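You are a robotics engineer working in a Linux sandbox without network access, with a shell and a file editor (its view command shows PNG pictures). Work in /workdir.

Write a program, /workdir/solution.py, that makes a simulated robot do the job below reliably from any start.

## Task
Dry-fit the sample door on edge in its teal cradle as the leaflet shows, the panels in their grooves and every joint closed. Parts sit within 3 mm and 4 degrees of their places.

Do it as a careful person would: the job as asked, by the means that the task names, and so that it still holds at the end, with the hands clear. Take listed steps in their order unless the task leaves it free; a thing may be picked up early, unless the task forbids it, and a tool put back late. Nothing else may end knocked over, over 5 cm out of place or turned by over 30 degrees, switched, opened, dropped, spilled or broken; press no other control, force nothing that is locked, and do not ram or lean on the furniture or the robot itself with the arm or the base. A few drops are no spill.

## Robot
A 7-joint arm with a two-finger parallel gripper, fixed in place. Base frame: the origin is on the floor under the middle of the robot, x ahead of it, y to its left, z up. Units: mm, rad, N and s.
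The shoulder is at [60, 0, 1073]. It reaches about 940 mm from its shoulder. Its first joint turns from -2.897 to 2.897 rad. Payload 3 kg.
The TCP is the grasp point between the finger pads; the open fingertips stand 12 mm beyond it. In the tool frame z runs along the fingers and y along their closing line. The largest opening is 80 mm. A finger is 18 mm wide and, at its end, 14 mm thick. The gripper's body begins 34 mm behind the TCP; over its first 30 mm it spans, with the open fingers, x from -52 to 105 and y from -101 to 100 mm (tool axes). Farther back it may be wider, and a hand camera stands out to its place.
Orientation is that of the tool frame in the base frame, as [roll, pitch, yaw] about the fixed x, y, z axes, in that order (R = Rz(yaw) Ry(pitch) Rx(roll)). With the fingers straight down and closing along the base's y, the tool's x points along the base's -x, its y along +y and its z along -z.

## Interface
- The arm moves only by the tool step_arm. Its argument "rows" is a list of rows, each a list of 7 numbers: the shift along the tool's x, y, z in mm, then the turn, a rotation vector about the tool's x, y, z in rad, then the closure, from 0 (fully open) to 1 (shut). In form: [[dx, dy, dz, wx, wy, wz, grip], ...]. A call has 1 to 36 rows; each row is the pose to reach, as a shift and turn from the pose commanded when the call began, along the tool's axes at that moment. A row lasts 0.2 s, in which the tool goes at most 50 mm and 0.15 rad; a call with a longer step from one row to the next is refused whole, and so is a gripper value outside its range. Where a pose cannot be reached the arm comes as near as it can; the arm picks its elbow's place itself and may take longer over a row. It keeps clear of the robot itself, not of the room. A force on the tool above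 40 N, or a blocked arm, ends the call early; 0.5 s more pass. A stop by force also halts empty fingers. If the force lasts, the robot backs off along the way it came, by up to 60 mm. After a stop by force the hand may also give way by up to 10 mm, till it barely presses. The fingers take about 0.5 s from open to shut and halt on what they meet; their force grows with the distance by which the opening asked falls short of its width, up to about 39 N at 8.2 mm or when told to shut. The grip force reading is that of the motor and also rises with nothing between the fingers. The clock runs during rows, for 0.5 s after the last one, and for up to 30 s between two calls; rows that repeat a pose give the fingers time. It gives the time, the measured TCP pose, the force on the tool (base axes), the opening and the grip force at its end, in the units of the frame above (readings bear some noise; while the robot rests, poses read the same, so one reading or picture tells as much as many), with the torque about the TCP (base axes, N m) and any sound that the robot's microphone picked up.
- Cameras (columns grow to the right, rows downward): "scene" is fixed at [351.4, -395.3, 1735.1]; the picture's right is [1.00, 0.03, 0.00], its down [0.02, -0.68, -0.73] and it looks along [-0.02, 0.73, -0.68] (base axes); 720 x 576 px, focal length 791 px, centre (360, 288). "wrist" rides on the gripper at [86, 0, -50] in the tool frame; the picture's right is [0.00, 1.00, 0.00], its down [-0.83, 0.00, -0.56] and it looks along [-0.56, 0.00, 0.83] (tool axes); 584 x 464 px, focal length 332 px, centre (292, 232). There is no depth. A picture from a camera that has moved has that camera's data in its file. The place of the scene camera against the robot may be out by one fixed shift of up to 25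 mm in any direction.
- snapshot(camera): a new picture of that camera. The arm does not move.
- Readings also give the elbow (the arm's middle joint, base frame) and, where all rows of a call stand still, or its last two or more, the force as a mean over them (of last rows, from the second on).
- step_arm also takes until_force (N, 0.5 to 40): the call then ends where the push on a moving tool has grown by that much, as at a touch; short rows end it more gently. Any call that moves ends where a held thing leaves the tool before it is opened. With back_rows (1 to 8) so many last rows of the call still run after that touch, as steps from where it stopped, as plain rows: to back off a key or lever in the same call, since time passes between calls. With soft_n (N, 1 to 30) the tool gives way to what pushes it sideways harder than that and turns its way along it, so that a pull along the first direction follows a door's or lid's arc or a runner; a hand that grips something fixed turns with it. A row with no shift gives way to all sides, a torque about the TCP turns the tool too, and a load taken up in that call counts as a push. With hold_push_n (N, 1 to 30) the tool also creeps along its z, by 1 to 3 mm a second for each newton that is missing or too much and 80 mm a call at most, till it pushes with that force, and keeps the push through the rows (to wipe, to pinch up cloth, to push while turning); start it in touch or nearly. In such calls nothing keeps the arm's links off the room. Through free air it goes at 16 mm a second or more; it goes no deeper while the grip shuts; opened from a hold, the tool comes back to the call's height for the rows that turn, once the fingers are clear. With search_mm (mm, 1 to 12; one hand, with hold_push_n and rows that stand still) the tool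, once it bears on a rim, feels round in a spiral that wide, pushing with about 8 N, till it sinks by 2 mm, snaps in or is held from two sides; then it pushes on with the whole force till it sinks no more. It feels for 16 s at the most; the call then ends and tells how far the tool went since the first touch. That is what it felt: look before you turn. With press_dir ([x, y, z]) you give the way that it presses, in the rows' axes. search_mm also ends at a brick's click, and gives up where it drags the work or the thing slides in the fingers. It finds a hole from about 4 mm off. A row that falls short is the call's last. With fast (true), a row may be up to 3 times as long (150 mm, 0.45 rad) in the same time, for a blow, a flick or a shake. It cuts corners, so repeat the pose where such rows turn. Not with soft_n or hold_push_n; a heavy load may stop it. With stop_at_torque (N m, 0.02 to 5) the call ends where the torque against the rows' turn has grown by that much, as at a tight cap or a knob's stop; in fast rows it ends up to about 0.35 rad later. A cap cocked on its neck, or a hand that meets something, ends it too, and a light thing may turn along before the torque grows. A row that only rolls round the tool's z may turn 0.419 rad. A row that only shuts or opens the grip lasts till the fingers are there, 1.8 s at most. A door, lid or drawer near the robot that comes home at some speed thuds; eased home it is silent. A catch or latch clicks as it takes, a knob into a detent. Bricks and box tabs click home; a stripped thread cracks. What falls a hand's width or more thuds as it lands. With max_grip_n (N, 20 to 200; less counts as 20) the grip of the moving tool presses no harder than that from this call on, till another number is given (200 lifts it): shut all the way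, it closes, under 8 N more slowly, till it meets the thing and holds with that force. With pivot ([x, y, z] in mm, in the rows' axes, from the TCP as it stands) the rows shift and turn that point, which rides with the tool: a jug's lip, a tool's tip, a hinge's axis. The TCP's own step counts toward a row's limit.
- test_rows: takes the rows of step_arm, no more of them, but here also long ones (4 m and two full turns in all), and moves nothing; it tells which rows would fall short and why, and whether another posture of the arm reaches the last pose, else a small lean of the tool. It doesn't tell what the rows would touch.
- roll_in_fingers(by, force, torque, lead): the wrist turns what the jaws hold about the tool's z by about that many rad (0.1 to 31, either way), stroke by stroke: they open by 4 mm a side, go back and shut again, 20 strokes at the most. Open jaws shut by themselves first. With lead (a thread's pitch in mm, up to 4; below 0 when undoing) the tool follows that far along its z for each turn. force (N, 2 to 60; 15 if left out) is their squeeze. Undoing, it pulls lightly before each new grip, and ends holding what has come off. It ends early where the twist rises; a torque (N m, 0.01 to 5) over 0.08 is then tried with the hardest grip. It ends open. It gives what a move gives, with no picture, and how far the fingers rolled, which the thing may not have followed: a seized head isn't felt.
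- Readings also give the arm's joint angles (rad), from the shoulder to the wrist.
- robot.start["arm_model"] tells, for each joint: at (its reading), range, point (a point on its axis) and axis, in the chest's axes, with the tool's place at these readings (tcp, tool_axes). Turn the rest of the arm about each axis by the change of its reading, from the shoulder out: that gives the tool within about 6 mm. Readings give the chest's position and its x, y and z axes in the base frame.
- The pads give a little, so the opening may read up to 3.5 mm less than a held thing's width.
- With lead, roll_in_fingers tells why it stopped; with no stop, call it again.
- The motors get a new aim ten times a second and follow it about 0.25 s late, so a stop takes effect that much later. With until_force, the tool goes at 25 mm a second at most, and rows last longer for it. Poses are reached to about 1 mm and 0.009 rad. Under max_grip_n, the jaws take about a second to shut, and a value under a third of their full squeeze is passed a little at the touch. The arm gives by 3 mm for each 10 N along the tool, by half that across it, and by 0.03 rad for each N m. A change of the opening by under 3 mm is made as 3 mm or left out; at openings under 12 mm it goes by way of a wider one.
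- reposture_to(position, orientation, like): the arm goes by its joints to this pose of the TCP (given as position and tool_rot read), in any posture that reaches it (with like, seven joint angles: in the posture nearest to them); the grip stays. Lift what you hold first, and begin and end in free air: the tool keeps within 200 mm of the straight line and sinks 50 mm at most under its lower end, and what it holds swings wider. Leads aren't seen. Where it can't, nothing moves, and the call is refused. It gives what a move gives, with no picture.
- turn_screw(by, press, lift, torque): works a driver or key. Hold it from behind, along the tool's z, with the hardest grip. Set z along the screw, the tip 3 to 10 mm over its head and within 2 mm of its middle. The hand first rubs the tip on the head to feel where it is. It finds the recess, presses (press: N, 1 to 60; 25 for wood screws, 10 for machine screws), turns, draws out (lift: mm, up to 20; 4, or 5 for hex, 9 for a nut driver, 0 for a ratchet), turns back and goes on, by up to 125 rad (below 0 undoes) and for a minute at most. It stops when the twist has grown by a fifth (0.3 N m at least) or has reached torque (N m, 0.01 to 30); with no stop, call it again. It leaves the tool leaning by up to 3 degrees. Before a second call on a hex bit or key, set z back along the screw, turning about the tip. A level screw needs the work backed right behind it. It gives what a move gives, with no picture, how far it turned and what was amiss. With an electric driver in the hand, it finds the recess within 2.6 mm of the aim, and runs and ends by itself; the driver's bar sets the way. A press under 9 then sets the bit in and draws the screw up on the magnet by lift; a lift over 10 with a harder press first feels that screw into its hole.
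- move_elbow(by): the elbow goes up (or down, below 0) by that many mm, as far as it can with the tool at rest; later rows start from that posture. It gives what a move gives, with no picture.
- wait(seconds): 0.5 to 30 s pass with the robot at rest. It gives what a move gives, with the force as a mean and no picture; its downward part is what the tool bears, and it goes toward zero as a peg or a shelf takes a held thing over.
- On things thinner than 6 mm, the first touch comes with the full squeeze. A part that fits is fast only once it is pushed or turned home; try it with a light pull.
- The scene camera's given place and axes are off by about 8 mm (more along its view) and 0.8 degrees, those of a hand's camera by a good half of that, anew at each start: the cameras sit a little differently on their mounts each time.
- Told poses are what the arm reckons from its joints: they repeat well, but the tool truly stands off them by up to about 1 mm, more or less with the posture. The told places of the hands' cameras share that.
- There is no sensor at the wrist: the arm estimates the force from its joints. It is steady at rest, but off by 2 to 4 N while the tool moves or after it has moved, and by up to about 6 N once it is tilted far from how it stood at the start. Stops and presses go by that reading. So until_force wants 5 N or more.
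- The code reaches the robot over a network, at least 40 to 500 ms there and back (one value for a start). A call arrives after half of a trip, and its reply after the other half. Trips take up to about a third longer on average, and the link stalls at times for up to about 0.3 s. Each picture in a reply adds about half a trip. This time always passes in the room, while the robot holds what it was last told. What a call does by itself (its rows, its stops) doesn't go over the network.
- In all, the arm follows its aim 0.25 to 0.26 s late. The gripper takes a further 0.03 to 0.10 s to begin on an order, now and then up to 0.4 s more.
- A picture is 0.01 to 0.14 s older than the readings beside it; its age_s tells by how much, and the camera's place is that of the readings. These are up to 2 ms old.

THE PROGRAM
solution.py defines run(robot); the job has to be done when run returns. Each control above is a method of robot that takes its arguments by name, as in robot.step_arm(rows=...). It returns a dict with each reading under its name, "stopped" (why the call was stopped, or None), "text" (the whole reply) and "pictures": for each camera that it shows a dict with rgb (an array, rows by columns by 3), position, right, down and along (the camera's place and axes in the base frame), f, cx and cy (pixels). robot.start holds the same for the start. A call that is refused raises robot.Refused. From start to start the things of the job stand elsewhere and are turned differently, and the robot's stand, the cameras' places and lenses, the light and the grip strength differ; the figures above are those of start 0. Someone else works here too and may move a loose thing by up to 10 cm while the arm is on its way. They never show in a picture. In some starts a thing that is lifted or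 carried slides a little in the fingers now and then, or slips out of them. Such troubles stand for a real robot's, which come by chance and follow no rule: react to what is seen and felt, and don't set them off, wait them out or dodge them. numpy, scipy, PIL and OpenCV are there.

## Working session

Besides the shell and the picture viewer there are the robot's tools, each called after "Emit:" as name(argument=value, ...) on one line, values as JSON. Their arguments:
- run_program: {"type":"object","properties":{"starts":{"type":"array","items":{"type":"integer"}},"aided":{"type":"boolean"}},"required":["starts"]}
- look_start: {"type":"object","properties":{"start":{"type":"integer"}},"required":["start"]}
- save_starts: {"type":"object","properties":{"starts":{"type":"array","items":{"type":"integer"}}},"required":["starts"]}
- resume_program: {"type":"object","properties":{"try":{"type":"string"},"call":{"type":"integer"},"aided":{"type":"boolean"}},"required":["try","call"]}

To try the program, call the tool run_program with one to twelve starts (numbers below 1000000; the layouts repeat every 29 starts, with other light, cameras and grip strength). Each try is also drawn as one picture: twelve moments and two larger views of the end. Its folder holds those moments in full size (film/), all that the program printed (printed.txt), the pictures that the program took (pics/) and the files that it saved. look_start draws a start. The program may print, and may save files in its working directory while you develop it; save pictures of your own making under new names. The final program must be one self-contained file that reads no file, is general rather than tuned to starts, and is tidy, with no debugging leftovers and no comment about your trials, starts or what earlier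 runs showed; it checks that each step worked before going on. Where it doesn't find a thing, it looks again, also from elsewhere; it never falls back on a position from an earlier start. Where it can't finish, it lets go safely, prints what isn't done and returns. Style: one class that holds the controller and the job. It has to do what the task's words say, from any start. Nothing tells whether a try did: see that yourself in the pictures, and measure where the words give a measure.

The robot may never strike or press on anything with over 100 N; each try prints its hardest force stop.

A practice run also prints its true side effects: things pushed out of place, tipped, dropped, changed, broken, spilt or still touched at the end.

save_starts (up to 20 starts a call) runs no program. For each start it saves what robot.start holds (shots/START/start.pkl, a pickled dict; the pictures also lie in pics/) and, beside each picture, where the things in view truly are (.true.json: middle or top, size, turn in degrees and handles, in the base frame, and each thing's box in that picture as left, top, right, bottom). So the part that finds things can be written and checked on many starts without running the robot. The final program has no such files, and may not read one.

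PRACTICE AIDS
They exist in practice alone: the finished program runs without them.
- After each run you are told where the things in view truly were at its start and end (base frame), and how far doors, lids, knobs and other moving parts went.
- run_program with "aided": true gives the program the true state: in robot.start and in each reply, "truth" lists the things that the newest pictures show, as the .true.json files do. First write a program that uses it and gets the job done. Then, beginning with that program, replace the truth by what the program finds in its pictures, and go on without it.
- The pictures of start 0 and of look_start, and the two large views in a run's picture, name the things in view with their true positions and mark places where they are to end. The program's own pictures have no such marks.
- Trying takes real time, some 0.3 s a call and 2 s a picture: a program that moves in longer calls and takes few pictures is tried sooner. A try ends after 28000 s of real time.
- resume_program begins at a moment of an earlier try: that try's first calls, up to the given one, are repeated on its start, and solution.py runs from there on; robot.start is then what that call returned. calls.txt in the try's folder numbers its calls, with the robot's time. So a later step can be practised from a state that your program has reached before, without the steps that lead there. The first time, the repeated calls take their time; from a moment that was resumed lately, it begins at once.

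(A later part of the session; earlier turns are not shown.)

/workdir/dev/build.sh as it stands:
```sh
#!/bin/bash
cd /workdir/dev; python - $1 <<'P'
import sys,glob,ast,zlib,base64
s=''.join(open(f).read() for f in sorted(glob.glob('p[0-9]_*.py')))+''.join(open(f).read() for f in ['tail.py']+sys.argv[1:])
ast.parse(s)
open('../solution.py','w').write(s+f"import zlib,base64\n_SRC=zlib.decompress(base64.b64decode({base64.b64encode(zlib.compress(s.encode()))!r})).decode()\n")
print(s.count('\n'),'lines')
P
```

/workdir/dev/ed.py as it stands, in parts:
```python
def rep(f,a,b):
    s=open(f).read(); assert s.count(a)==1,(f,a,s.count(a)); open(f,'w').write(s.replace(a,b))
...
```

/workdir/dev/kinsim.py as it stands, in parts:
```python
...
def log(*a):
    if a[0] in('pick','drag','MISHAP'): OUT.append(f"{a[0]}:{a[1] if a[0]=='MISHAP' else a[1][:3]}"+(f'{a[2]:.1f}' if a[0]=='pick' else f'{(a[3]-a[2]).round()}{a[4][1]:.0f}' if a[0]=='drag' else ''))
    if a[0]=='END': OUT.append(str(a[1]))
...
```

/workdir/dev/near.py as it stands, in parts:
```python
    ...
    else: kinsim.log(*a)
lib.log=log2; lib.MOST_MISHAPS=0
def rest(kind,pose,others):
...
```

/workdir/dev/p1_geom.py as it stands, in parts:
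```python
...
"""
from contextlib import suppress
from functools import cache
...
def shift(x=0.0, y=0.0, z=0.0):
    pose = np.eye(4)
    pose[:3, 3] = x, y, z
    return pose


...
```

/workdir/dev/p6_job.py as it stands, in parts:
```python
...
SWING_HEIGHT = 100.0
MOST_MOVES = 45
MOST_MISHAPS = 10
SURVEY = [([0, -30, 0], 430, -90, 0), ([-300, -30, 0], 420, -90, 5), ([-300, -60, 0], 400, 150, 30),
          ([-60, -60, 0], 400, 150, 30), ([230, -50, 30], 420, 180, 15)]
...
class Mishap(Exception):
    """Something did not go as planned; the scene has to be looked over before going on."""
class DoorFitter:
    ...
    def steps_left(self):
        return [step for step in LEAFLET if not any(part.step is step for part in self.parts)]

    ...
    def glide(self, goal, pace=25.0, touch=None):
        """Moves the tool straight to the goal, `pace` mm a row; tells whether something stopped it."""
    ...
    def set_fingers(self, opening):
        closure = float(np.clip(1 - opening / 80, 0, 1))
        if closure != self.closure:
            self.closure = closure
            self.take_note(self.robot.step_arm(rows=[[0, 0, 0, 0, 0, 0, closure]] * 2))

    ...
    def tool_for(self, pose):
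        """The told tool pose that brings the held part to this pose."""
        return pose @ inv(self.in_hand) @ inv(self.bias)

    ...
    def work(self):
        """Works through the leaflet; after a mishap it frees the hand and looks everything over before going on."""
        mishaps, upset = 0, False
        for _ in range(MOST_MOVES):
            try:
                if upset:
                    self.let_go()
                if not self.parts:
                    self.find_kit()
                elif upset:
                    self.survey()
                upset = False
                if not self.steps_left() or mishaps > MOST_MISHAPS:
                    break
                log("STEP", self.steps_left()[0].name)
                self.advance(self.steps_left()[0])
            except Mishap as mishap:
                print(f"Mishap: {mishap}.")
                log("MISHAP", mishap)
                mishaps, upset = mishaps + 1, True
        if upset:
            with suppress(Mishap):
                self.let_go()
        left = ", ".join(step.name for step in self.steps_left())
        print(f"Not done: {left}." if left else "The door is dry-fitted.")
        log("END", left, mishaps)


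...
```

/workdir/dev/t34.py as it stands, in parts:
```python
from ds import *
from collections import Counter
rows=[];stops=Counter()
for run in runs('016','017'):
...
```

```bash
cd /workdir/dev; python - <<'P'
from ed import *
rep('p6_job.py','MOST_MOVES = 45\nMOST_MISHAPS = 10\n','MOST_MOVES = 50\nMOST_REPEATS = 6        # how often the same thing may go wrong\n')
rep('p6_job.py','mishaps, upset = 0, False','mishaps, upset = Counter(), False')
rep('p6_job.py','if not self.steps_left() or mishaps > MOST_MISHAPS:','if not self.steps_left() or max(mishaps.values(), default=0) >= MOST_REPEATS:')
rep('p6_job.py','''                mishaps, upset = mishaps + 1, True
''','''                mishaps[str(mishap)] += 1
                upset = True
''')
rep('p6_job.py','log("END", left, mishaps)','log("END", left, mishaps.total())')
rep('p1_geom.py','from contextlib import suppress','from collections import Counter\nfrom contextlib import suppress')
P
sed -i 's/MOST_MISHAPS=0/MOST_REPEATS=1/' near.py rsim.py
cat > x_top.py <<'P'


class Dropper(DoorFitter):
    def seat(self, pose, entry):
        if self.held.kind == "top stile" and len(self.steps_left()) == 1 and pose[2, 3] > 150 and self.todo:
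            self.todo -= 1
            x, y = self.rng.uniform(0, 130), self.rng.uniform(32, 85)
            self.glide(self.tool_for(shift(x, y, 45) @ pose), 10)
            self.glide(self.tool_for(shift(x, y, self.rng.uniform(-30, 30)) @ pose), 10, 10)
            part, self.held = self.held, None
            log("DROPPED", part.kind, part.pose[:3, 3])
            self.set_fingers(self.gap + 12)
            part.pose = self.errand.start.pose
            raise Mishap("dropped")
        super().seat(pose, entry)
    def work(self):
        self.rng = np.random.default_rng(int(abs(self.robot.start["pictures"]["scene"]["f"]) * 1000))
        self.todo = 2
        super().work()
def _run(robot): Dropper(robot).work()
P
./build.sh x_top.py; (timeout 280 python near.py 2 10 > n1.txt 2>&1 & timeout 280 python kinsim.py 0 1 2 3 4 5 > n2.txt 2>&1; wait); cat n1.txt n2.txt | cut -c1-200
```

```text
1753 lines
2 5s [-28, -92, 22] yaw 8 roll 0 | drag:top[  2. -18.   0.]0 top2.0 
10 37s [145, 121, 10] yaw -6 roll -90 | drag:top[25. -3.  0.]0 top1.8>-230,-125,160 top3.4>-230,105,22 top0.0 
0 20 42 bot0.0 top0.0 end0.8 pan0.0 mid0.0 mid0.0 end2.7 pan0.0 top0.0 
1 24 47 bot0.0 top0.0 end3.3 pan0.0 mid0.8 mid0.0 end2.3 end0.8 end0.0 pan0.0 top0.0 
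2 36 51 bot0.0 top0.0 end0.5 pan0.0 mid2.3 mid0.8 mid0.0 end1.8 pan0.0 top0.0 
3 41 44 bot0.0 top0.0 end0.8 pan0.0 mid2.2 mid0.0 end1.5 end2.3 pan0.0 top0.8 
4 22 41 bot0.8 top0.0 end0.8 pan0.0 mid0.0 mid0.0 end4.8 pan0.0 top0.0 
5 57 54 bot0.0 top0.0 end0.8 pan0.0 mid3.3 mid0.8 mid0.0 end2.3 end0.8 pan0.0 top0.0 
```

Emit:
run_program(starts=[156,160,161,162,163,164,165,166,167,168], aided=true)

```text
start 156: the program ran to its end; ended at 1647 s after 654 calls; force stops 0; side effects: none; picture: runs/026_start156/film.png
truly, at the start (base frame, mm): door stile middle [455.0, 140.0, 754.0], turned -90.0 degrees; door stile middle [670.0, 140.0, 754.0], turned -90.0 degrees; end rail middle [426.0, 562.0, 741.0], turned 103.0 degrees; mid rail middle [413.0, 479.0, 741.0], turned 84.0 degrees; end rail middle [416.0, 120.0, 741.0], turned -4.0 degrees; door panel middle [500.0, -170.0, 796.0], turned -90.0 degrees; door panel middle [610.0, -170.0, 796.0], turned -90.0 degrees; door cradle middle [560.0, 140.0, 777.0], turned -90.0 degrees; sample door kit board middle [560.0, 140.0, 743.0], turned -90.0 degrees
truly, at the end (base frame, mm): door stile middle [566.0, 125.0, 765.0], turned -93.0 degrees; door stile middle [506.0, 229.0, 892.0], turned -122.0 degrees; end rail middle [594.0, -13.0, 837.0], turned 87.0 degrees; mid rail middle [600.0, 123.0, 837.0], turned 87.0 degrees; end rail middle [607.0, 261.0, 837.0], turned -93.0 degrees; door panel middle [597.0, 55.0, 837.0], turned -93.0 degrees; door panel middle [603.0, 191.0, 837.0], turned -93.0 degrees; door cradle middle [565.0, 125.0, 777.0], turned -93.0 degrees; sample door kit board middle [560.0, 140.0, 743.0], turned -90.0 degrees
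Mishap: the end rail slipped out of the fingers.
Mishap: the panel slipped out of the fingers.
Mishap: dropped.
Mishap: dropped.
Mishap: no bottom stile can be gripped.
Mishap: no bottom stile can be gripped.
Mishap: no bottom stile can be gripped.
Mishap: no bottom stile can be gripped.
Mishap: no bottom stile can be gripped.
Mishap: no bottom stile can be gripped.
Not done: bottom stile, left end rail, left panel, mid rail, right end rail, right panel, top stile.
calls 654 real 3520 | 654 END bottom stile, left end rail, left panel, mid rail, right end rail, right panel, top stile 10

start 160: the program ran to its end; ended at 1435 s after 660 calls; force stops 0; side effects: none; picture: runs/026_start160/film.png
truly, at the start (base frame, mm): door stile middle [518.0, 183.0, 754.0], turned 83.0 degrees; door stile middle [770.0, 240.0, 754.0], turned -90.0 degrees; end rail middle [477.0, 392.0, 735.0], turned 143.0 degrees; mid rail middle [647.0, 576.0, 741.0], turned 1.0 degrees; end rail middle [511.0, 516.0, 741.0], turned -36.0 degrees; door panel middle [600.0, -70.0, 796.0], turned -90.0 degrees; door panel middle [710.0, -70.0, 796.0], turned -90.0 degrees
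truly, at the end (base frame, mm): door stile middle [660.0, 240.0, 764.0], turned 90.0 degrees; door stile middle [661.0, 241.0, 919.0], turned 90.0 degrees; end rail middle [661.0, 104.0, 842.0], turned 90.0 degrees; mid rail middle [660.0, 240.0, 842.0], turned 90.0 degrees; end rail middle [660.0, 378.0, 842.0], turned -90.0 degrees; door panel middle [661.0, 172.0, 841.0], turned -90.0 degrees; door panel middle [660.0, 310.0, 841.0], turned -90.0 degrees; door cradle middle [660.0, 240.0, 777.0], turned -90.0 degrees; sample door kit board middle [660.0, 240.0, 743.0], turned -90.0 degrees
Mishap: dropped.
Mishap: dropped.
The door is dry-fitted.
calls 660 real 1773 | 660 END  2

start 161: the program ran to its end; ended at 1178 s after 502 calls; force stops 0; side effects: door stile b on the floor; door stile b was dropped, not set down; picture: runs/026_start161/film.png
truly, at the start (base frame, mm): door stile middle [293.0, 421.0, 754.0], turned -45.0 degrees; door stile middle [445.0, 573.0, 754.0], turned -45.0 degrees; end rail middle [181.0, 805.0, 741.0], turned -17.0 degrees; mid rail middle [294.0, 768.0, 741.0], turned 49.0 degrees; end rail middle [37.0, 692.0, 748.0], turned -135.0 degrees; door panel middle [544.0, 233.0, 796.0], turned -45.0 degrees; door panel middle [622.0, 311.0, 796.0], turned -45.0 degrees; door cradle middle [368.0, 495.0, 777.0], turned -45.0 degrees
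truly, at the end (base frame, mm): door stile middle [368.0, 494.0, 764.0], turned -45.0 degrees; door stile middle [551.0, -104.0, 9.0], turned 53.0 degrees; end rail middle [270.0, 592.0, 842.0], turned -45.0 degrees; mid rail middle [368.0, 495.0, 842.0], turned 136.0 degrees; end rail middle [465.0, 398.0, 842.0], turned 134.0 degrees; door panel middle [416.0, 446.0, 841.0], turned -45.0 degrees; door panel middle [319.0, 544.0, 841.0], turned -45.0 degrees; door cradle middle [368.0, 495.0, 777.0], turned -45.0 degrees; sample door kit board middle [368.0, 495.0, 743.0], turned -45.0 degrees; sample door leaflet middle [551.0, 679.0, 853.0], turned -45.0 degrees
Mishap: dropped.
Mishap: dropped.
Mishap: no top stile can be gripped.
Mishap: no top stile can be gripped.
Mishap: no top stile can be gripped.
Mishap: no top stile can be gripped.
Mishap: no top stile can be gripped.
Mishap: no top stile can be gripped.
Not done: top stile.
calls 502 real 2806 | 502 END top stile 8

start 162: the program ran to its end; ended at 1244 s after 582 calls; force stops 0; side effects: none; picture: runs/026_start162/film.png
truly, at the start (base frame, mm): door stile middle [315.0, 473.0, 754.0], turned 127.0 degrees; door stile middle [552.0, 608.0, 754.0], turned -45.0 degrees; end rail middle [69.0, 730.0, 741.0], turned -79.0 degrees; mid rail middle [147.0, 626.0, 741.0], turned -6.0 degrees; end rail middle [236.0, 782.0, 741.0], turned -171.0 degrees; door panel middle [651.0, 269.0, 796.0], turned -45.0 degrees; door panel middle [728.0, 346.0, 796.0], turned -45.0 degrees
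truly, at the end (base frame, mm): door stile middle [474.0, 530.0, 764.0], turned 135.0 degrees; door stile middle [474.0, 530.0, 919.0], turned 135.0 degrees; end rail middle [376.0, 628.0, 842.0], turned -45.0 degrees; mid rail middle [473.0, 531.0, 842.0], turned -45.0 degrees; end rail middle [571.0, 433.0, 842.0], turned 135.0 degrees; door panel middle [522.0, 483.0, 841.0], turned -45.0 degrees; door panel middle [424.0, 580.0, 841.0], turned -45.0 degrees; door cradle middle [474.0, 530.0, 777.0], turned -45.0 degrees; sample door kit board middle [474.0, 530.0, 743.0], turned -45.0 degrees
Mishap: dropped.
Mishap: dropped.
The door is dry-fitted.
calls 582 real 1644 | 582 END  2

start 163: the program ran to its end; ended at 2460 s after 1006 calls; force stops 2, the hardest at 40 N; side effects: door stile b was dropped, not set down; picture: runs/026_start163/film.png
truly, at the start (base frame, mm): door stile middle [482.0, -43.0, 754.0], turned 75.0 degrees; door stile middle [720.0, 140.0, 754.0], turned -90.0 degrees; end rail middle [704.0, 353.0, 741.0], turned 152.0 degrees; mid rail middle [662.0, 489.0, 741.0], turned -90.0 degrees; end rail middle [460.0, 475.0, 741.0], turned 149.0 degrees; door panel middle [550.0, -170.0, 796.0], turned -90.0 degrees; door panel middle [660.0, -170.0, 796.0], turned -90.0 degrees
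truly, at the end (base frame, mm): door stile middle [610.0, 141.0, 764.0], turned 90.0 degrees; door stile middle [484.0, -91.0, 892.0], turned 177.0 degrees; end rail middle [610.0, 3.0, 842.0], turned 89.0 degrees; mid rail middle [610.0, 141.0, 842.0], turned -90.0 degrees; end rail middle [610.0, 278.0, 842.0], turned -90.0 degrees; door panel middle [610.0, 72.0, 841.0], turned -90.0 degrees; door panel middle [610.0, 209.0, 841.0], turned -90.0 degrees; door cradle middle [610.0, 140.0, 777.0], turned -90.0 degrees; sample door kit board middle [610.0, 140.0, 743.0], turned -90.0 degrees; sample door leaflet middle [879.0, 117.0, 853.0], turned -90.0 degrees
Mishap: dropped.
Mishap: dropped.
Mishap: the arm was blocked.
Mishap: the arm was blocked.
Mishap: the arm was blocked.
Mishap: the arm was blocked.
Mishap: no top stile can be gripped.
Mishap: no top stile can be gripped.
Mishap: no top stile can be gripped.
Mishap: no top stile can be gripped.
Mishap: no top stile can be gripped.
Mishap: no top stile can be gripped.
Not done: top stile.
calls 1006 real 3263 | 1006 END top stile 12

start 164: the program ran to its end; ended at 1151 s after 529 calls; force stops 0; side effects: door stile b was dropped, not set down; picture: runs/026_start164/film.png
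truly, at the start (base frame, mm): door stile middle [562.0, 119.0, 754.0], turned 95.0 degrees; door stile middle [820.0, 90.0, 754.0], turned -90.0 degrees; end rail middle [837.0, 390.0, 743.0], turned -57.0 degrees; mid rail middle [574.0, 479.0, 741.0], turned -128.0 degrees; end rail middle [643.0, 482.0, 756.0], turned 174.0 degrees; door panel middle [650.0, -220.0, 796.0], turned -90.0 degrees; door panel middle [760.0, -220.0, 796.0], turned -90.0 degrees
truly, at the end (base frame, mm): door stile middle [710.0, 90.0, 764.0], turned 90.0 degrees; door stile middle [711.0, 90.0, 919.0], turned 90.0 degrees; end rail middle [711.0, -48.0, 842.0], turned 91.0 degrees; mid rail middle [710.0, 91.0, 842.0], turned 90.0 degrees; end rail middle [710.0, 228.0, 842.0], turned -90.0 degrees; door panel middle [710.0, 23.0, 841.0], turned -90.0 degrees; door panel middle [710.0, 160.0, 841.0], turned -90.0 degrees; door cradle middle [710.0, 90.0, 777.0], turned -90.0 degrees; sample door kit board middle [710.0, 90.0, 743.0], turned -90.0 degrees
Mishap: dropped.
Mishap: dropped.
The door is dry-fitted.
calls 529 real 1545 | 529 END  2

start 165: the program ran to its end; ended at 1953 s after 746 calls; force stops 0; side effects: door stile b on the floor; door stile b was dropped, not set down; picture: runs/026_start165/film.png
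truly, at the start (base frame, mm): door stile middle [501.0, 305.0, 754.0], turned -30.0 degrees; door stile middle [481.0, 679.0, 754.0], turned -45.0 degrees; end rail middle [11.0, 781.0, 741.0], turned 167.0 degrees; mid rail middle [56.0, 749.0, 741.0], turned 170.0 degrees; end rail middle [129.0, 668.0, 741.0], turned -113.0 degrees; door panel middle [580.0, 339.0, 796.0], turned -45.0 degrees; door panel middle [658.0, 417.0, 796.0], turned -45.0 degrees; door cradle middle [403.0, 601.0, 777.0], turned -45.0 degrees; sample door kit board middle [403.0, 601.0, 743.0], turned -45.0 degrees
truly, at the end (base frame, mm): door stile middle [403.0, 602.0, 764.0], turned -45.0 degrees; door stile middle [341.0, 343.0, 9.0], turned -84.0 degrees; end rail middle [500.0, 505.0, 842.0], turned 136.0 degrees; mid rail middle [403.0, 601.0, 842.0], turned -45.0 degrees; end rail middle [306.0, 699.0, 842.0], turned -45.0 degrees; door panel middle [452.0, 553.0, 841.0], turned -45.0 degrees; door panel middle [354.0, 651.0, 841.0], turned -45.0 degrees
Mishap: dropped.
Mishap: the fingers missed the top stile.
Mishap: dropped.
Mishap: no top stile can be gripped.
Mishap: no top stile is to be seen.
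Mishap: no top stile is to be seen.
Mishap: no top stile is to be seen.
Mishap: no top stile is to be seen.
Mishap: no top stile is to be seen.
Mishap: no top stile is to be seen.
Not done: top stile.
calls 746 real 3421 | 746 END top stile 10

start 166: the program ran to its end; ended at 1988 s after 796 calls; force stops 1, the hardest at 40 N; side effects: none; picture: runs/026_start166/film.png
truly, at the start (base frame, mm): door stile middle [323.0, 282.0, 742.0], turned -47.0 degrees; door stile middle [445.0, 573.0, 754.0], turned -45.0 degrees; end rail middle [165.0, 789.0, 741.0], turned -80.0 degrees; mid rail middle [-28.0, 687.0, 741.0], turned -19.0 degrees; end rail middle [284.0, 783.0, 741.0], turned 128.0 degrees; door panel middle [544.0, 233.0, 796.0], turned -45.0 degrees; door panel middle [622.0, 311.0, 796.0], turned -45.0 degrees; door cradle middle [368.0, 495.0, 777.0], turned -45.0 degrees; sample door kit board middle [368.0, 495.0, 743.0], turned -45.0 degrees
truly, at the end (base frame, mm): door stile middle [368.0, 495.0, 764.0], turned -45.0 degrees; door stile middle [368.0, 495.0, 919.0], turned 135.0 degrees; end rail middle [465.0, 398.0, 842.0], turned 134.0 degrees; mid rail middle [367.0, 496.0, 842.0], turned -45.0 degrees; end rail middle [270.0, 592.0, 842.0], turned -45.0 degrees; door panel middle [416.0, 447.0, 841.0], turned -45.0 degrees; door panel middle [318.0, 544.0, 841.0], turned -45.0 degrees; door cradle middle [368.0, 495.0, 777.0], turned -45.0 degrees; sample door kit board middle [368.0, 495.0, 743.0], turned -45.0 degrees
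Mishap: dropped.
Mishap: no top stile can be gripped.
Mishap: no top stile can be gripped.
Mishap: dropped.
The door is dry-fitted.
calls 796 real 2742 | 796 END  4

start 167: the program ran to its end; ended at 2432 s after 915 calls; force stops 1, the hardest at 40 N; side effects: door stile b on the floor; picture: runs/026_start167/film.png
truly, at the start (base frame, mm): door stile middle [346.0, 375.0, 754.0], turned 126.0 degrees; door stile middle [481.0, 537.0, 754.0], turned -45.0 degrees; end rail middle [301.0, 750.0, 741.0], turned 139.0 degrees; mid rail middle [195.0, 780.0, 741.0], turned -50.0 degrees; end rail middle [110.0, 558.0, 741.0], turned -108.0 degrees; door panel middle [580.0, 198.0, 796.0], turned -45.0 degrees; door panel middle [658.0, 276.0, 796.0], turned -45.0 degrees; door cradle middle [403.0, 460.0, 777.0], turned -45.0 degrees; sample door kit board middle [403.0, 460.0, 743.0], turned -45.0 degrees
truly, at the end (base frame, mm): door stile middle [403.0, 460.0, 764.0], turned 135.0 degrees; door stile middle [147.0, 347.0, 9.0], turned -28.0 degrees; end rail middle [500.0, 362.0, 842.0], turned 134.0 degrees; mid rail middle [402.0, 460.0, 842.0], turned -45.0 degrees; end rail middle [305.0, 557.0, 842.0], turned -45.0 degrees; door panel middle [451.0, 411.0, 841.0], turned -45.0 degrees; door panel middle [353.0, 509.0, 841.0], turned -45.0 degrees; door cradle middle [403.0, 460.0, 777.0], turned -45.0 degrees; sample door kit board middle [403.0, 460.0, 743.0], turned -45.0 degrees
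Mishap: dropped.
Mishap: dropped.
Mishap: no top stile is to be seen.
Mishap: no top stile is to be seen.
Mishap: the fingers missed the top stile.
Mishap: the top stile is no longer where it was.
Mishap: the top stile is no longer where it was.
Mishap: the top stile is no longer where it was.
Mishap: the top stile is no longer where it was.
Mishap: the top stile is no longer where it was.
Mishap: the top stile is no longer where it was.
Not done: top stile.
calls 915 real 3421 | 915 END top stile 11

start 168: the program ran to its end; ended at 957 s after 375 calls; force stops 0; side effects: door stile b on the floor; picture: runs/026_start168/film.png
truly, at the start (base frame, mm): door stile middle [320.0, 325.0, 754.0], turned -38.0 degrees; door stile middle [445.0, 502.0, 754.0], turned -45.0 degrees; end rail middle [208.0, 733.0, 741.0], turned 63.0 degrees; mid rail middle [-21.0, 636.0, 741.0], turned -133.0 degrees; end rail middle [85.0, 739.0, 741.0], turned -40.0 degrees; door panel middle [544.0, 163.0, 796.0], turned -45.0 degrees; door panel middle [622.0, 240.0, 796.0], turned -45.0 degrees; door cradle middle [368.0, 424.0, 777.0], turned -45.0 degrees; sample door kit board middle [368.0, 424.0, 743.0], turned -45.0 degrees; sample door leaflet middle [577.0, 607.0, 853.0], turned -48.0 degrees
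truly, at the end (base frame, mm): door stile middle [368.0, 425.0, 764.0], turned -45.0 degrees; door stile middle [414.0, 238.0, 9.0], turned -59.0 degrees; end rail middle [465.0, 328.0, 842.0], turned 134.0 degrees; mid rail middle [367.0, 426.0, 842.0], turned 135.0 degrees; end rail middle [270.0, 522.0, 842.0], turned -45.0 degrees; door panel middle [416.0, 377.0, 841.0], turned -45.0 degrees; door panel middle [319.0, 474.0, 841.0], turned -45.0 degrees; door cradle middle [368.0, 424.0, 777.0], turned -45.0 degrees; sample door kit board middle [368.0, 424.0, 743.0], turned -45.0 degrees
Mishap: the top stile slipped out of the fingers.
Mishap: no top stile is to be seen.
Mishap: no top stile can be gripped.
Mishap: no top stile can be gripped.
Mishap: no top stile can be gripped.
Mishap: no top stile can be gripped.
Mishap: no top stile can be gripped.
Mishap: no top stile can be gripped.
Not done: top stile.
calls 375 real 2652 | 375 END top stile 8
```

```bash
cd /workdir; show(){ echo "== $1"; awk '/DROPPED|top stile slipped/{f=1} f' runs/026_start$1/log.txt | grep -v "inspect\|STEP\| lifted" | sed 's/stock .*\(top\[[^]]*\][0-9.]*\).*/stock \1/; s/stock \[bot.*/stock -/' | cut -c1-170 | head -$2; }; show 168 16; show 156 75
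```

```text
== 168
41 MISHAP the top stile slipped out of the fingers
56 stock top[-1 143 9]0.87
56 pick end rail 1.7 72 [-422.9 22.3 10] [0 -9 -40 -35.2 -35.2 -84.9] [-137.5 0 110] 0
60 hover end rail 0.74 [0.39 0.01 0.31 -0.06 0.09 -1.2] [-422.6 22.7 10]
64 gap 44.9 44.9 [1.2 -0.2 2.8]
70 hold end rail 0.71 [0.3 0.05 0.45 -0.16 0.69 -0.25] [-136.4 -0.23 194.3]
72 hold end rail 0.7 [-0.33 0.22 0.32 -0.16 0.67 -0.24] [-137.1 -0.02 161.9]
74 lower [0.88 0.98 1.1] [2.3 -2.8 4.8] True
79 pick panel 0 28 [311.1 50.7 63.3] [0 0 40.5 180 0 0] [-68.8 0 109.5] 0
81 hover panel 0.72 [-0.97 -0.8 0.05 -0 -0.14 -0.05] [310.1 50 63.3]
85 gap 5.9 44.9 [0.9 -1 1.5]
90 hold panel 0.65 [-0.08 0.12 -0.26 -0.09 0.47 0.06] [-67.7 0.09 280.2]
92 hold panel 0.67 [0.17 0.12 -0.2 -0.17 0.27 -0.02] [-69.4 0.14 248.2]
95 lower [-0.34 0.23 -0.34] [1.6 -2.8 3.3] True
100 drag top stile [-1.2 143.2 8.9] [248.8 143.5 8.9] [250 0] 56 -3.7 [-0 -21 -0 -69.3 69.3 69.3]
102 hover top stile 0.84 [-7 -0.34 -0.22 -0.45 -0.25 0.28] [-8.2 143 9.2]
== 156
319 DROPPED top stile [45.4 44 197.5]
320 MISHAP dropped
339 stock top[46 83 9]0.89
339 drag top stile [45.7 83 9.4] [195.8 100.7 9.4] [151.1 0] 56 -3.4 [0 -22.4 -6.9 -76.6 -76.6 -64.3]
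342 hover top stile 0.79 [-0.01 0.74 -1.2 -2.5 0.79 0.85] [45.7 81.8 8.7]
349 dragged -1.6 [1.4 1.9 6.9] None
368 stock top[141 102 9]0.87
385 stock top[141 102 9]0.76
385 drag top stile [140.6 102.1 9] [215.6 102.8 9] [75 0] 56 -3.4 [0 -22.4 -6.9 -76.6 -76.6 -64.3]
388 hover top stile 0.92 [7 -0.5 -0.57 -0.96 -0.02 -0.19] [147.6 101.6 9.5]
394 dragged -3 [-0.1 -0.1 11.1] None
414 stock top[211 104 9]0.76
431 stock top[211 104 9]0.76
431 pick top stile 2.2 72 [211.4 104 9.2] [25 -9 0 26.1 -112.9 -112.9] [-230 -125 160] 0
434 hover top stile 0.92 [-0 -0.5 -0.21 -0.02 0.04 -0.21] [211.4 103.8 9.7]
438 gap 44.7 22.4 [-0.2 0.1 1.3]
446 hold top stile 0.92 [-0.27 -0.27 0.32 -0.13 0.68 0.25] [-230.5 -125.3 200.3]
448 DROPPED top stile [-135.2 -53.7 198.7]
449 MISHAP dropped
478 stock -
480 MISHAP no bottom stile can be gripped
507 stock -
509 MISHAP no bottom stile can be gripped
536 stock -
538 MISHAP no bottom stile can be gripped
565 stock -
567 MISHAP no bottom stile can be gripped
594 stock -
596 MISHAP no bottom stile can be gripped
623 stock -
625 MISHAP no bottom stile can be gripped
652 stock -
654 END bottom stile, left end rail, left panel, mid rail, right end rail, right panel, top stile 10
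```

```bash
cd /workdir; show(){ echo "== $1"; awk '/DROPPED|top stile slipped/{f=1} f' runs/026_start$1/log.txt | grep -v "inspect\|STEP\| lifted\|hover\| gap \| hold " | sed 's/stock .*\(top\[[^]]*\][0-9.]*\).*/stock \1/; s/stock \[bot.*/stock -/' | cut -c1-150 | head -$2; }; show 161 24; show 165 42; show 167 50; show 163 70
```

```text
== 161
272 DROPPED top stile [64.4 41.3 193.4]
273 MISHAP dropped
291 stock top[62 80 9]0.89
291 drag top stile [61.9 80 8.6] [188.2 109.8 8.6] [129.8 0] 22 0.01 [-130 23.4 -4.5 83.7 83.7 -58.6]
300 dragged -1.6 [-1.9 0.5 8.5] None
318 stock top[143 91 9]0.84
333 stock top[143 91 9]0.80
333 pick top stile 7.7 60 [142.5 91.1 8.8] [48 -9 0 29.6 -110.4 -110.4] [200 -135 9.5] 0
353 lower [-0.67 0.55 -0.24] [-1 -0.6 1.4] True
372 stock top[199 -135 9]0.84
372 pick top stile 0.83 72 [199.2 -134.9 9.2] [0 -6.5 0 26.1 -112.9 -112.9] [230 -125 160] 0
386 DROPPED top stile [326.5 -73.7 196]
387 MISHAP dropped
406 stock top[-609 -6 14]0.60
406 MISHAP no top stile can be gripped
422 stock top[-609 -6 14]0.59
422 MISHAP no top stile can be gripped
438 stock top[-609 -5 13]0.61
438 MISHAP no top stile can be gripped
454 stock top[-609 -6 14]0.57
454 MISHAP no top stile can be gripped
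470 stock top[-609 -42 13]0.57
470 MISHAP no top stile can be gripped
486 stock top[-608 -6 15]0.61
== 165
248 DROPPED top stile [46.1 44.7 196.8]
249 MISHAP dropped
266 stock top[45 84 10]0.88
266 drag top stile [44.9 84.5 9.7] [170.2 100.3 9.7] [126.3 0] 22 -0.32 [-130 22.4 -6.9 76.6 -76.6 64.3]
275 dragged -3.4 [-0.6 -1.2 0.5] None
294 stock top[109 125 9]0.87
308 stock top[109 125 9]0.87
308 drag top stile [109 124.8 9.3] [157.8 113.8 9.3] [50 10.3] 22 -0.65 [-130 21 -0 69.3 -69.3 69.3]
316 dragged -2.6 [-1.4 2.1 6.2] None
334 stock top[120 131 9]0.85
348 stock top[120 131 9]0.85
348 drag top stile [120.1 130.9 9.3] [169.6 124.1 9.3] [50 0] 56 -3.7 [-0 21 -0 69.3 -69.3 69.3]
354 MISHAP the fingers missed the top stile
356 short [-2.6 -0.09 -12.5 -0.07 0.18 0.03] [0.7 -1.5 -0.3]
374 stock top[120 131 9]0.85
374 drag top stile [120.1 131 9.2] [169.6 124.1 9.2] [50 0] 22 -0.65 [-130 21 -0 69.3 -69.3 69.3]
382 dragged -1.6 [-2.1 0.6 7.3] None
400 stock top[126 130 9]0.84
414 stock top[126 130 9]0.85
414 drag top stile [126.3 129.7 9.3] [151 126.3 9.3] [25 0] 22 -0.65 [-130 21 -0 69.3 -69.3 69.3]
422 dragged -2.4 [-1.9 -2 8.7] None
440 stock top[149 126 10]0.82
454 stock top[149 126 10]0.82
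454 drag top stile [149.3 126.1 9.8] [174.1 122.6 9.8] [25 0] 22 -0.65 [-130 21 -0 69.3 -69.3 69.3]
462 dragged -3.5 [-1.8 1.8 7.9] None
480 stock top[167 124 10]0.82
494 stock top[167 124 10]0.83
494 pick top stile 3.8 72 [166.8 124.3 9.9] [-30 6.5 0 87.8 23.5 23.5] [200 -135 9.5] 0
512 lower [-0.38 0.22 0.35] [-2.6 -2 1.6] True
530 stock top[200 -136 9]0.81
530 pick top stile 0.83 72 [199.5 -135.7 8.7] [0 6.5 -0 -26.1 -112.9 112.9] [230 -125 160] 0
546 DROPPED top stile [332.6 -55.3 195.5]
547 MISHAP dropped
565 stock top[-610 -50 13]0.58
565 MISHAP no top stile can be gripped
590 stock [pan[68 -0 109]0.79 pan[-70 -0 109]0.86 bot[-0 0 33]0.73 end[-138 0 110]0.76 mid[0 -0 110]0.85 end[137 -0 110]0.72]
590 MISHAP no top stile is to be seen
616 stock [pan[68 -0 109]0.79 pan[-70 -0 109]0.86 bot[-0 0 33]0.73 end[-138 0 110]0.76 mid[0 -0 110]0.85 end[137 0 110]0.72]
616 MISHAP no top stile is to be seen
642 stock [pan[69 -0 109]0.79 pan[-70 -0 109]0.86 bot[-0 0 33]0.73 end[-138 0 110]0.76 mid[0 -0 110]0.85 end[137 0 110]0.72]
642 MISHAP no top stile is to be seen
668 stock [pan[68 -0 109]0.79 pan[-69 -0 109]0.86 bot[-0 0 33]0.73 end[-138 0 110]0.76 mid[0 -0 110]0.85 end[137 -0 110]0.72]
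== 167
246 DROPPED top stile [82.4 76.8 162.2]
247 MISHAP dropped
264 stock top[85 77 21]0.89
264 drag top stile [84.7 77.5 20.7] [59.5 112.3 20.7] [43 0] 56 -3.7 [-0 0 34 127.3 127.3 -0]
274 dragged -1.4 [-0.3 -1.7 2.7] None
292 stock top[83 88 9]0.86
294 drag top stile [83.3 87.7 9.5] [158.2 106.2 9.5] [77.1 0] 56 -3.4 [0 -22.4 -6.9 -76.6 -76.6 -64.3]
304 dragged -4.1 [-0.2 1.2 11.5] None
322 stock top[95 100 9]0.83
336 stock top[95 100 9]0.77
336 drag top stile [95.4 100.3 8.8] [145.4 102.9 8.8] [50 0] 56 -3.4 [0 -22.4 -6.9 -76.6 -76.6 -64.3]
345 dragged -3.1 [-1.4 -0.1 11.2] None
363 stock top[101 101 9]0.82
377 stock top[102 101 9]0.76
377 drag top stile [101.8 100.8 8.7] [151.8 103.3 8.7] [50 0] 56 -3.4 [0 -22.4 -6.9 -76.6 -76.6 -64.3]
386 dragged -3.1 [-0.8 1.3 10.4] None
404 stock top[106 101 9]0.81
418 stock top[106 102 9]0.76
418 drag top stile [106.1 101.5 8.8] [156.1 104 8.8] [50 0] 56 -3.4 [0 -22.4 -6.9 -76.6 -76.6 -64.3]
427 dragged -2.3 [-1.4 1.7 9.8] None
445 stock top[114 103 9]0.82
459 stock top[114 103 9]0.75
459 drag top stile [114.4 103 8.8] [164.4 105.4 8.8] [50 0] 56 -3.4 [0 -22.4 -6.9 -76.6 -76.6 -64.3]
468 dragged -3.3 [-0.9 -1.2 9.2] None
486 stock top[118 103 9]0.80
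500 stock top[119 104 9]0.75
500 drag top stile [118.9 103.5 8.8] [168.8 105.8 8.8] [50 0] 56 -3.4 [0 -22.4 -6.9 -76.6 -76.6 -64.3]
509 dragged -3.2 [-3.7 -1.3 16.5] None
527 stock top[126 105 9]0.81
541 stock top[126 104 9]0.77
541 drag top stile [125.8 104.4 9.2] [150.7 105.5 9.2] [25 0] 56 -3.4 [0 -22.4 -6.9 -76.6 -76.6 -64.3]
550 dragged -1.9 [-2.8 -1.1 11.3] None
568 stock top[127 105 9]0.81
582 stock top[128 105 9]0.75
582 drag top stile [127.7 105.2 8.9] [152.7 106.3 8.9] [25 0] 56 -3.4 [0 -22.4 -6.9 -76.6 -76.6 -64.3]
591 dragged -3.3 [-2.6 1.3 11.3] None
609 stock top[130 106 9]0.82
623 stock top[131 106 9]0.75
623 drag top stile [130.7 105.6 8.9] [155.7 106.7 8.9] [25 0] 56 -3.4 [0 -22.4 -6.9 -76.6 -76.6 -64.3]
632 dragged -3.1 [0 -0.6 2.1] stopped in row 3: the force on the tool passed its limit at 40 N (the readings are from after the stop); the commanded p
650 stock top[131 106 9]0.82
664 stock top[131 106 9]0.75
664 pick top stile 6.7 72 [131 105.6 8.8] [48 -9 0 29.6 -110.4 -110.4] [200 -135 9.5] 0
683 lower [0.05 0.19 -0.43] [-0.1 0.5 2.4] True
701 stock top[201 -135 9]0.77
701 pick top stile 0.83 72 [201.3 -134.8 9] [0 6.5 -0 -26.1 -112.9 112.9] [230 -125 160] 0
716 DROPPED top stile [274.4 -81.7 196.2]
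717 MISHAP dropped
746 stock [pan[-70 -0 109]0.79 bot[-0 0 33]0.76 mid[-1 -0 110]0.83 end[-138 -0 110]0.73 end[137 -0 110]0.74 pan[67 -0 109]0.68]
746 MISHAP no top stile is to be seen
== 163
237 DROPPED top stile [112.4 81.7 169.8]
238 MISHAP dropped
256 stock top[115 82 21]0.83
256 drag top stile [114.7 82.5 20.6] [164.7 82.7 20.6] [50 0] 56 -3.7 [-0 0 34 127.3 127.3 -0]
266 dragged -0.63 [-2.1 1.1 10.9] None
284 stock top[131 83 21]0.82
286 pick top stile 11.6 41 [130.7 83.4 20.9] [60 0 9.5 -0 -156 -0] [0 0 187.5] 0
302 DROPPED top stile [68.7 64.3 169.5]
303 MISHAP dropped
322 stock top[69 64 22]0.87
322 drag top stile [69.2 64.1 22.2] [169.3 81.9 22.2] [101.6 0] 56 -3.4 [-0 -6.9 35.4 122.1 122.1 -10.7]
332 dragged -2.4 [1.3 8.9 8.4] None
350 stock top[38 65 24]0.65
352 drag top stile [37.8 65.4 23.5] [163.3 98.4 23.5] [129.8 0] 56 -3.4 [-0 6.9 35.4 -122.1 122.1 10.7]
361 dragged -3.9 [-0.1 0.9 0.5] None
378 stock top[88 63 19]0.68
380 drag top stile [88.2 63.4 19.2] [163.5 80.4 19.2] [77.1 0] 56 -3.4 [-0 6.9 35.4 -122.1 122.1 10.7]
390 dragged 0.48 [1.6 3.4 8.7] None
408 stock top[87 63 20]0.67
410 drag top stile [87.4 63.3 19.5] [162.6 80.3 19.5] [77.1 0] 56 -3.4 [-0 -6.9 35.4 122.1 122.1 -10.7]
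420 dragged 0.06 [0.2 3.4 8.1] None
450 stock top[100 62 21]0.78
452 drag top stile [100.4 62.5 20.8] [150.5 80 20.8] [53.1 0] 56 -3.1 [-0 -4.5 36.4 116.4 116.4 -20.5]
462 dragged -1.5 [2.9 2.6 9.6] None
491 stock top[99 58 23]0.72
493 drag top stile [99.3 57.6 22.7] [149.4 92.5 22.7] [61 0] 56 -3.7 [-0 0 34 127.3 127.3 -0]
502 dragged -2.1 [0.4 1.6 0.5] None
519 stock top[100 75 8]0.84
521 drag top stile [100.1 75.5 8.2] [200.1 93.7 8.2] [101.6 0] 56 -2.6 [-0 -24.1 -0.78 -94.2 94.2 49]
530 dragged -2.8 [2.1 4.5 11.3] None
548 stock top[100 84 9]0.82
563 stock top[100 84 9]0.81
563 drag top stile [100.4 84 9] [250.5 143.7 9] [161.6 0] 22 -0.65 [130 -21 0 -69.3 69.3 69.3]
572 dragged -1.7 [-2.4 4.2 11] None
590 stock top[206 112 9]0.77
605 stock top[206 111 9]0.72
605 drag top stile [206.3 111.3 9] [208.2 93.4 9] [18 0] 56 -3.7 [-0 -21 -0 -69.3 69.3 69.3]
613 dragged -2.1 [-0.7 0.7 1.2] stopped in row 6: the force on the tool passed its limit at 40 N (the readings are from after the stop); the commanded
631 stock top[205 107 8]0.78
646 stock top[205 106 9]0.74
646 pick top stile 6.2 60 [205.2 106 9.1] [30 -9 0 -84 -0 -0] [216 95 9.5] 6
653 short [0.42 -5.3 -8.2 0.68 0.28 0.18] [-0.5 1.1 1]
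654 MISHAP the arm was blocked
674 stock top[205 107 9]0.78
674 drag top stile [205.2 107 8.7] [207.2 89.1 8.7] [18 0] 56 -3.4 [-0 -22.4 -6.9 -76.6 76.6 64.3]
682 dragged -1.3 [0.9 0.1 7.9] None
700 stock top[205 100 9]0.78
715 stock top[205 100 9]0.76
715 pick top stile 5.7 60 [204.9 100.1 9.3] [30 -9 0 -0 120.5 133.8] [216 95 9.5] 6
721 MISHAP the arm was blocked
740 stock top[205 100 9]0.77
740 pick top stile 6.7 60 [204.9 100.1 9.3] [40 -9 0 -0 120.5 133.8] [200 -135 9.5] 6
746 short [-0.83 4 -6.5 -0.81 0.1 -0.1] [-0.5 0.8 0.6]
747 MISHAP the arm was blocked
766 stock top[205 100 9]0.75
766 pick top stile 7.2 60 [205 100 9.3] [40 -9 0 -84 -0 -0] [200 -135 9.5] 6
773 MISHAP the arm was blocked
793 stock top[205 100 9]0.78
793 drag top stile [205 100.2 8.9] [251.3 139.9 8.9] [61 0] 56 -3.4 [-0 -22.4 -6.9 -76.6 76.6 64.3]
802 dragged -1.5 [-1.2 1.8 7.7] None
820 stock top[220 120 9]0.75
835 stock top[220 120 8]0.75
835 pick top stile 6.7 53 [220 120.3 8.4] [40 -9 0 15.7 -119.3 -119.3] [200 -135 9.5] 0
853 lower [-0.09 0.35 -0.21] [0.3 -1.4 -0.9] True
872 stock top[201 -136 9]0.73
872 pick top stile 1.7 72 [200.6 -135.9 8.8] [0 9 -0 -26.1 -112.9 112.9] [230 -125 160] 0
889 lower [0.41 0.46 0.77] [-1.2 -0.3 -0.7] True
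910 stock top[231 -126 161]0.59
910 MISHAP no top stile can be gripped
926 stock top[231 -126 160]0.76
```

```bash
cd /workdir; show(){ echo "== $1"; awk '/DROPPED|top stile slipped/{f=1} f' runs/026_start$1/log.txt | grep -v "inspect\|STEP\| lifted\| gap \| hold " | sed 's/stock .*\(top\[[^]]*\][0-9.]*\).*/stock \1/; s/stock \[bot.*/stock -/' | cut -c1-150 | tail -n +$3 | head -$2; }; show 168 16 9;  for s in 160 162 164 166; do show $s 200 1 | grep -v "hover\|lower" | uniq -f1 | head -32; done
```

```text
== 168
100 drag top stile [-1.2 143.2 8.9] [248.8 143.5 8.9] [250 0] 56 -3.7 [-0 -21 -0 -69.3 69.3 69.3]
102 hover top stile 0.84 [-7 -0.34 -0.22 -0.45 -0.25 0.28] [-8.2 143 9.2]
109 dragged -2.6 [-5.4 1.7 11] None
124 stock top[255 145 8]0.76
136 stock top[254 144 8]0.76
136 pick top stile 1.7 72 [254.5 144.4 8.3] [0 -9 0 26.1 -112.9 -112.9] [-230 -125 160] 0
139 hover top stile 0.84 [0 0.52 -0.56 0.08 -0.16 -0.15] [254.5 143.9 7.7]
154 lower [-0.27 -0.16 0.67] [2 -3.7 4] True
187 stock -
187 pick mid rail 1 72 [-425.3 -125.2 9.9] [0 -4 30 -97.5 97.5 45.5] [55 0 110] 0
190 hover mid rail 0.76 [0.07 -0.15 -0.16 -0.79 -0.01 0.27] [-425.1 -125.1 10]
205 lower [0.61 0.13 0.22] [-0.9 -1.3 3] True
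213 pick mid rail 0 41 [55.7 -0.13 109.9] [0 0 37 180 0 0] [0 0 110] 0
215 hover mid rail 0.77 [0.03 0.08 0.21 0.02 -0.14 -0.05] [55.7 -0.05 110.2]
230 lower [-0.11 0.23 0.9] [0.3 -4.4 3.3] True
235 pick end rail 2.7 60 [-331.4 105.2 9.6] [0 -9 -40 -35.2 -35.2 -84.9] [137.5 0 110] 0
== 160
279 DROPPED top stile [6.2 76.8 197]
280 MISHAP dropped
298 stock top[7 78 21]0.90
298 drag top stile [7.2 77.9 21.1] [32.2 112.9 21.1] [43 0] 56 -3.7 [-0 0 34 127.3 127.3 -0]
307 dragged -2 [0.5 1.7 2.6] None
326 stock top[8 95 10]0.88
328 drag top stile [7.8 94.6 10] [158.6 103.9 10] [151.1 0] 12 -0.13 [3.2 23.4 -3.2 62.4 -113.5 98]
339 dragged -3.2 [-0.5 4.1 10.6] None
358 stock top[140 105 10]0.87
373 stock top[140 105 10]0.78
373 drag top stile [140.2 105.3 9.5] [166.8 120.9 9.5] [30.8 0] 56 -3.1 [0 23.4 -4.5 83.7 83.7 -58.6]
382 dragged -2.9 [-0.1 3.5 9.3] None
401 stock top[151 117 10]0.88
416 stock top[151 116 10]0.78
416 pick top stile 4.8 72 [151.2 116.4 9.7] [-40 6.5 0 87.8 23.5 23.5] [200 -135 9.5] 0
453 stock top[200 -136 8]0.77
453 pick top stile 2.5 72 [200.3 -136.1 8.5] [0 4 -0 -23.5 -121.4 101.8] [230 -125 160] 10
465 REFUSED reposture_to it found no way there; nothing moved
471 DROPPED top stile [245.8 -46.4 195.4]
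472 MISHAP dropped
492 stock top[62 -91 9]0.89
494 drag top stile [61.9 -91.2 8.9] [61.4 -126.2 8.9] [35 0] 56 -3.7 [0 21 -0 69.3 69.3 -69.3]
502 dragged -2.8 [5.3 -1.3 9.1] None
520 stock top[55 -126 9]0.75
537 stock top[55 -126 9]0.87
539 pick top stile 0.83 72 [55.3 -126 9] [0 -6.5 0 26.1 -112.9 -112.9] [230 -125 160] 0
576 stock top[228 -126 160]0.80
579 pick top stile 3.4 41 [228.3 -125.8 160.3] [0 0 9.5 -0 -156 -0] [216 95 22.5] 0
591 REFUSED reposture_to it found no way there; nothing moved
620 stock top[216 96 22]0.88
622 pick mid rail 0 41 [-2.3 -0.45 109.9] [0 0 37 180 0 0] [0 0 110] 0
== 162
256 DROPPED top stile [60.3 47 196.9]
257 MISHAP dropped
274 stock top[62 87 9]0.88
274 drag top stile [62.4 86.7 8.7] [237.4 104.6 8.7] [175.9 10.3] 22 -0.32 [-130 -22.4 -6.9 -76.6 -76.6 -64.3]
285 dragged -2.3 [-1.9 2.9 6.6] None
303 stock top[100 88 9]0.89
317 stock top[100 88 9]0.81
317 drag top stile [100.4 88.1 8.5] [250.4 106 8.5] [151.1 0] 22 0.01 [130 -23.4 4.5 -54.3 -54.3 -77.6]
327 dragged -3.9 [-4.9 -0.6 8.7] None
345 stock top[206 95 9]0.82
359 stock top[205 94 9]0.77
359 pick top stile 0.83 72 [205.4 94.3 9.3] [0 -6.5 0 26.1 -112.9 -112.9] [230 -125 160] 0
377 DROPPED top stile [232.6 -74 167.3]
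378 MISHAP dropped
396 stock top[50 -74 9]0.90
396 drag top stile [50.1 -73.6 9.1] [50 -133.6 9.1] [60 0] 56 -3.4 [-0 -22.4 6.9 -61.9 61.9 73.7]
405 dragged -8.6 [0.7 2.9 15.2] None
422 stock top[51 -106 9]0.85
436 stock top[51 -105 9]0.74
436 pick top stile 3.7 72 [50.7 -105.4 8.9] [15 -9 0 -0 120.5 133.8] [200 -135 9.5] 6
472 stock top[199 -136 9]0.76
472 pick top stile 0.83 72 [198.5 -135.9 9.3] [0 6.5 -0 -26.1 -112.9 112.9] [380 -125 160] 0
508 stock top[383 -125 160]0.76
508 pick top stile 4.2 41 [383.1 -125 159.8] [0 0 9.5 -0.87 -156 4.1] [216 95 22.5] 3
545 stock top[216 96 22]0.86
545 pick top stile 0.75 41 [215.8 95.8 21.8] [0 0 4.5 -0 -180 4.7] [0 0 187.5] 3
567 pick top stile 0 41 [-2.5 0.02 187.4] [0 0 4.5 180 0 0] [0 0 187.5] 0
582 END  2
== 164
253 DROPPED top stile [45.3 44.6 197.1]
254 MISHAP dropped
271 stock top[46 88 10]0.86
271 drag top stile [46 87.6 9.9] [171.2 104.6 9.9] [126.3 0] 56 -3.4 [0 -22.4 -6.9 -76.6 -76.6 -64.3]
281 dragged -2.7 [-0.2 1.4 6.5] None
299 stock top[175 107 9]0.81
313 stock top[175 107 9]0.74
313 pick top stile 1.3 72 [175.5 106.6 9.4] [-25 6.5 0 88.3 20.4 20.4] [230 -125 160] 0
330 DROPPED top stile [333.7 -55.8 195.5]
331 MISHAP dropped
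349 stock top[130 -60 18]0.77
349 drag top stile [129.6 -59.7 18.1] [135.1 -76.9 18.1] [18 10.3] 56 -3.1 [-0 -23.4 4.5 -54.3 54.3 77.6]
359 dragged -3 [3.9 0.6 6.3] None
376 stock top[134 -74 17]0.76
390 pick top stile 8.2 72 [134.3 -73.9 17.3] [-48 -9 -0 -81.9 24.4 -22] [200 -135 9.5] 6
427 stock top[200 -136 8]0.74
427 pick top stile 2.5 72 [200.4 -135.6 8.4] [0 -4 0 23.5 -121.4 -101.8] [230 -125 160] 10
464 stock top[230 -125 162]0.78
464 pick top stile 3.4 41 [229.5 -125.3 161.5] [0 0 9.5 -0 -156 -0] [216 95 22.5] 0
476 REFUSED reposture_to it found no way there; nothing moved
507 stock top[215 96 21]0.82
507 pick top stile 1.4 41 [215.5 96.1 21.3] [0 0 4.5 -0 -179.8 8.6] [0 0 187.5] 5.5
529 END  2
== 166
246 DROPPED top stile [94.2 61.3 208.8]
247 MISHAP dropped
265 stock top[-617 -10 3]0.60
265 MISHAP no top stile can be gripped
281 stock top[-617 -10 3]0.60
281 MISHAP no top stile can be gripped
297 stock top[98 63 19]0.87
297 drag top stile [97.7 62.6 18.6] [97.9 122.6 18.6] [60 0] 22 -0.32 [130 -6.9 35.4 122.1 -122.1 10.7]
305 dragged -1.2 [0.1 -0.7 1.6] None
322 stock top[96 83 9]0.86
324 drag top stile [96.5 83.5 9.3] [171.9 99.5 9.3] [77.1 0] 56 -3.4 [-0 22.4 -6.9 76.6 -76.6 64.3]
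333 dragged -4.3 [-3.9 2.1 12] None
352 stock top[101 93 9]0.85
367 stock top[101 93 9]0.79
367 drag top stile [101.1 92.8 8.9] [151.5 109.5 8.9] [53.1 0] 56 -3.4 [-0 22.4 -6.9 76.6 -76.6 64.3]
376 dragged -3.4 [-2.4 2.8 8.7] None
395 stock top[103 104 9]0.83
410 stock top[103 104 9]0.77
410 drag top stile [103.5 104.2 8.8] [153.5 105.5 8.8] [50 0] 56 -3.4 [0 -22.4 -6.9 -76.6 -76.6 -64.3]
419 dragged -1.6 [-1.3 1.6 9.8] None
438 stock top[108 105 9]0.83
453 stock top[108 104 9]0.77
453 drag top stile [108.3 104.5 9.2] [158.3 105.7 9.2] [50 0] 56 -3.4 [0 -22.4 -6.9 -76.6 -76.6 -64.3]
462 dragged -3.1 [-3.7 0.6 10.2] None
481 stock top[113 105 9]0.83
496 stock top[113 105 9]0.75
496 drag top stile [112.7 104.9 8.9] [162.7 106.1 8.9] [50 0] 56 -3.4 [0 -22.4 -6.9 -76.6 -76.6 -64.3]
505 dragged -3.1 [-3.9 3.6 9.3] None
524 stock top[131 106 9]0.84
539 stock top[131 106 9]0.75
539 drag top stile [131.1 105.6 9] [156.1 105.9 9] [25 0] 56 -3.4 [0 -22.4 -6.9 -76.6 -76.6 -64.3]
```

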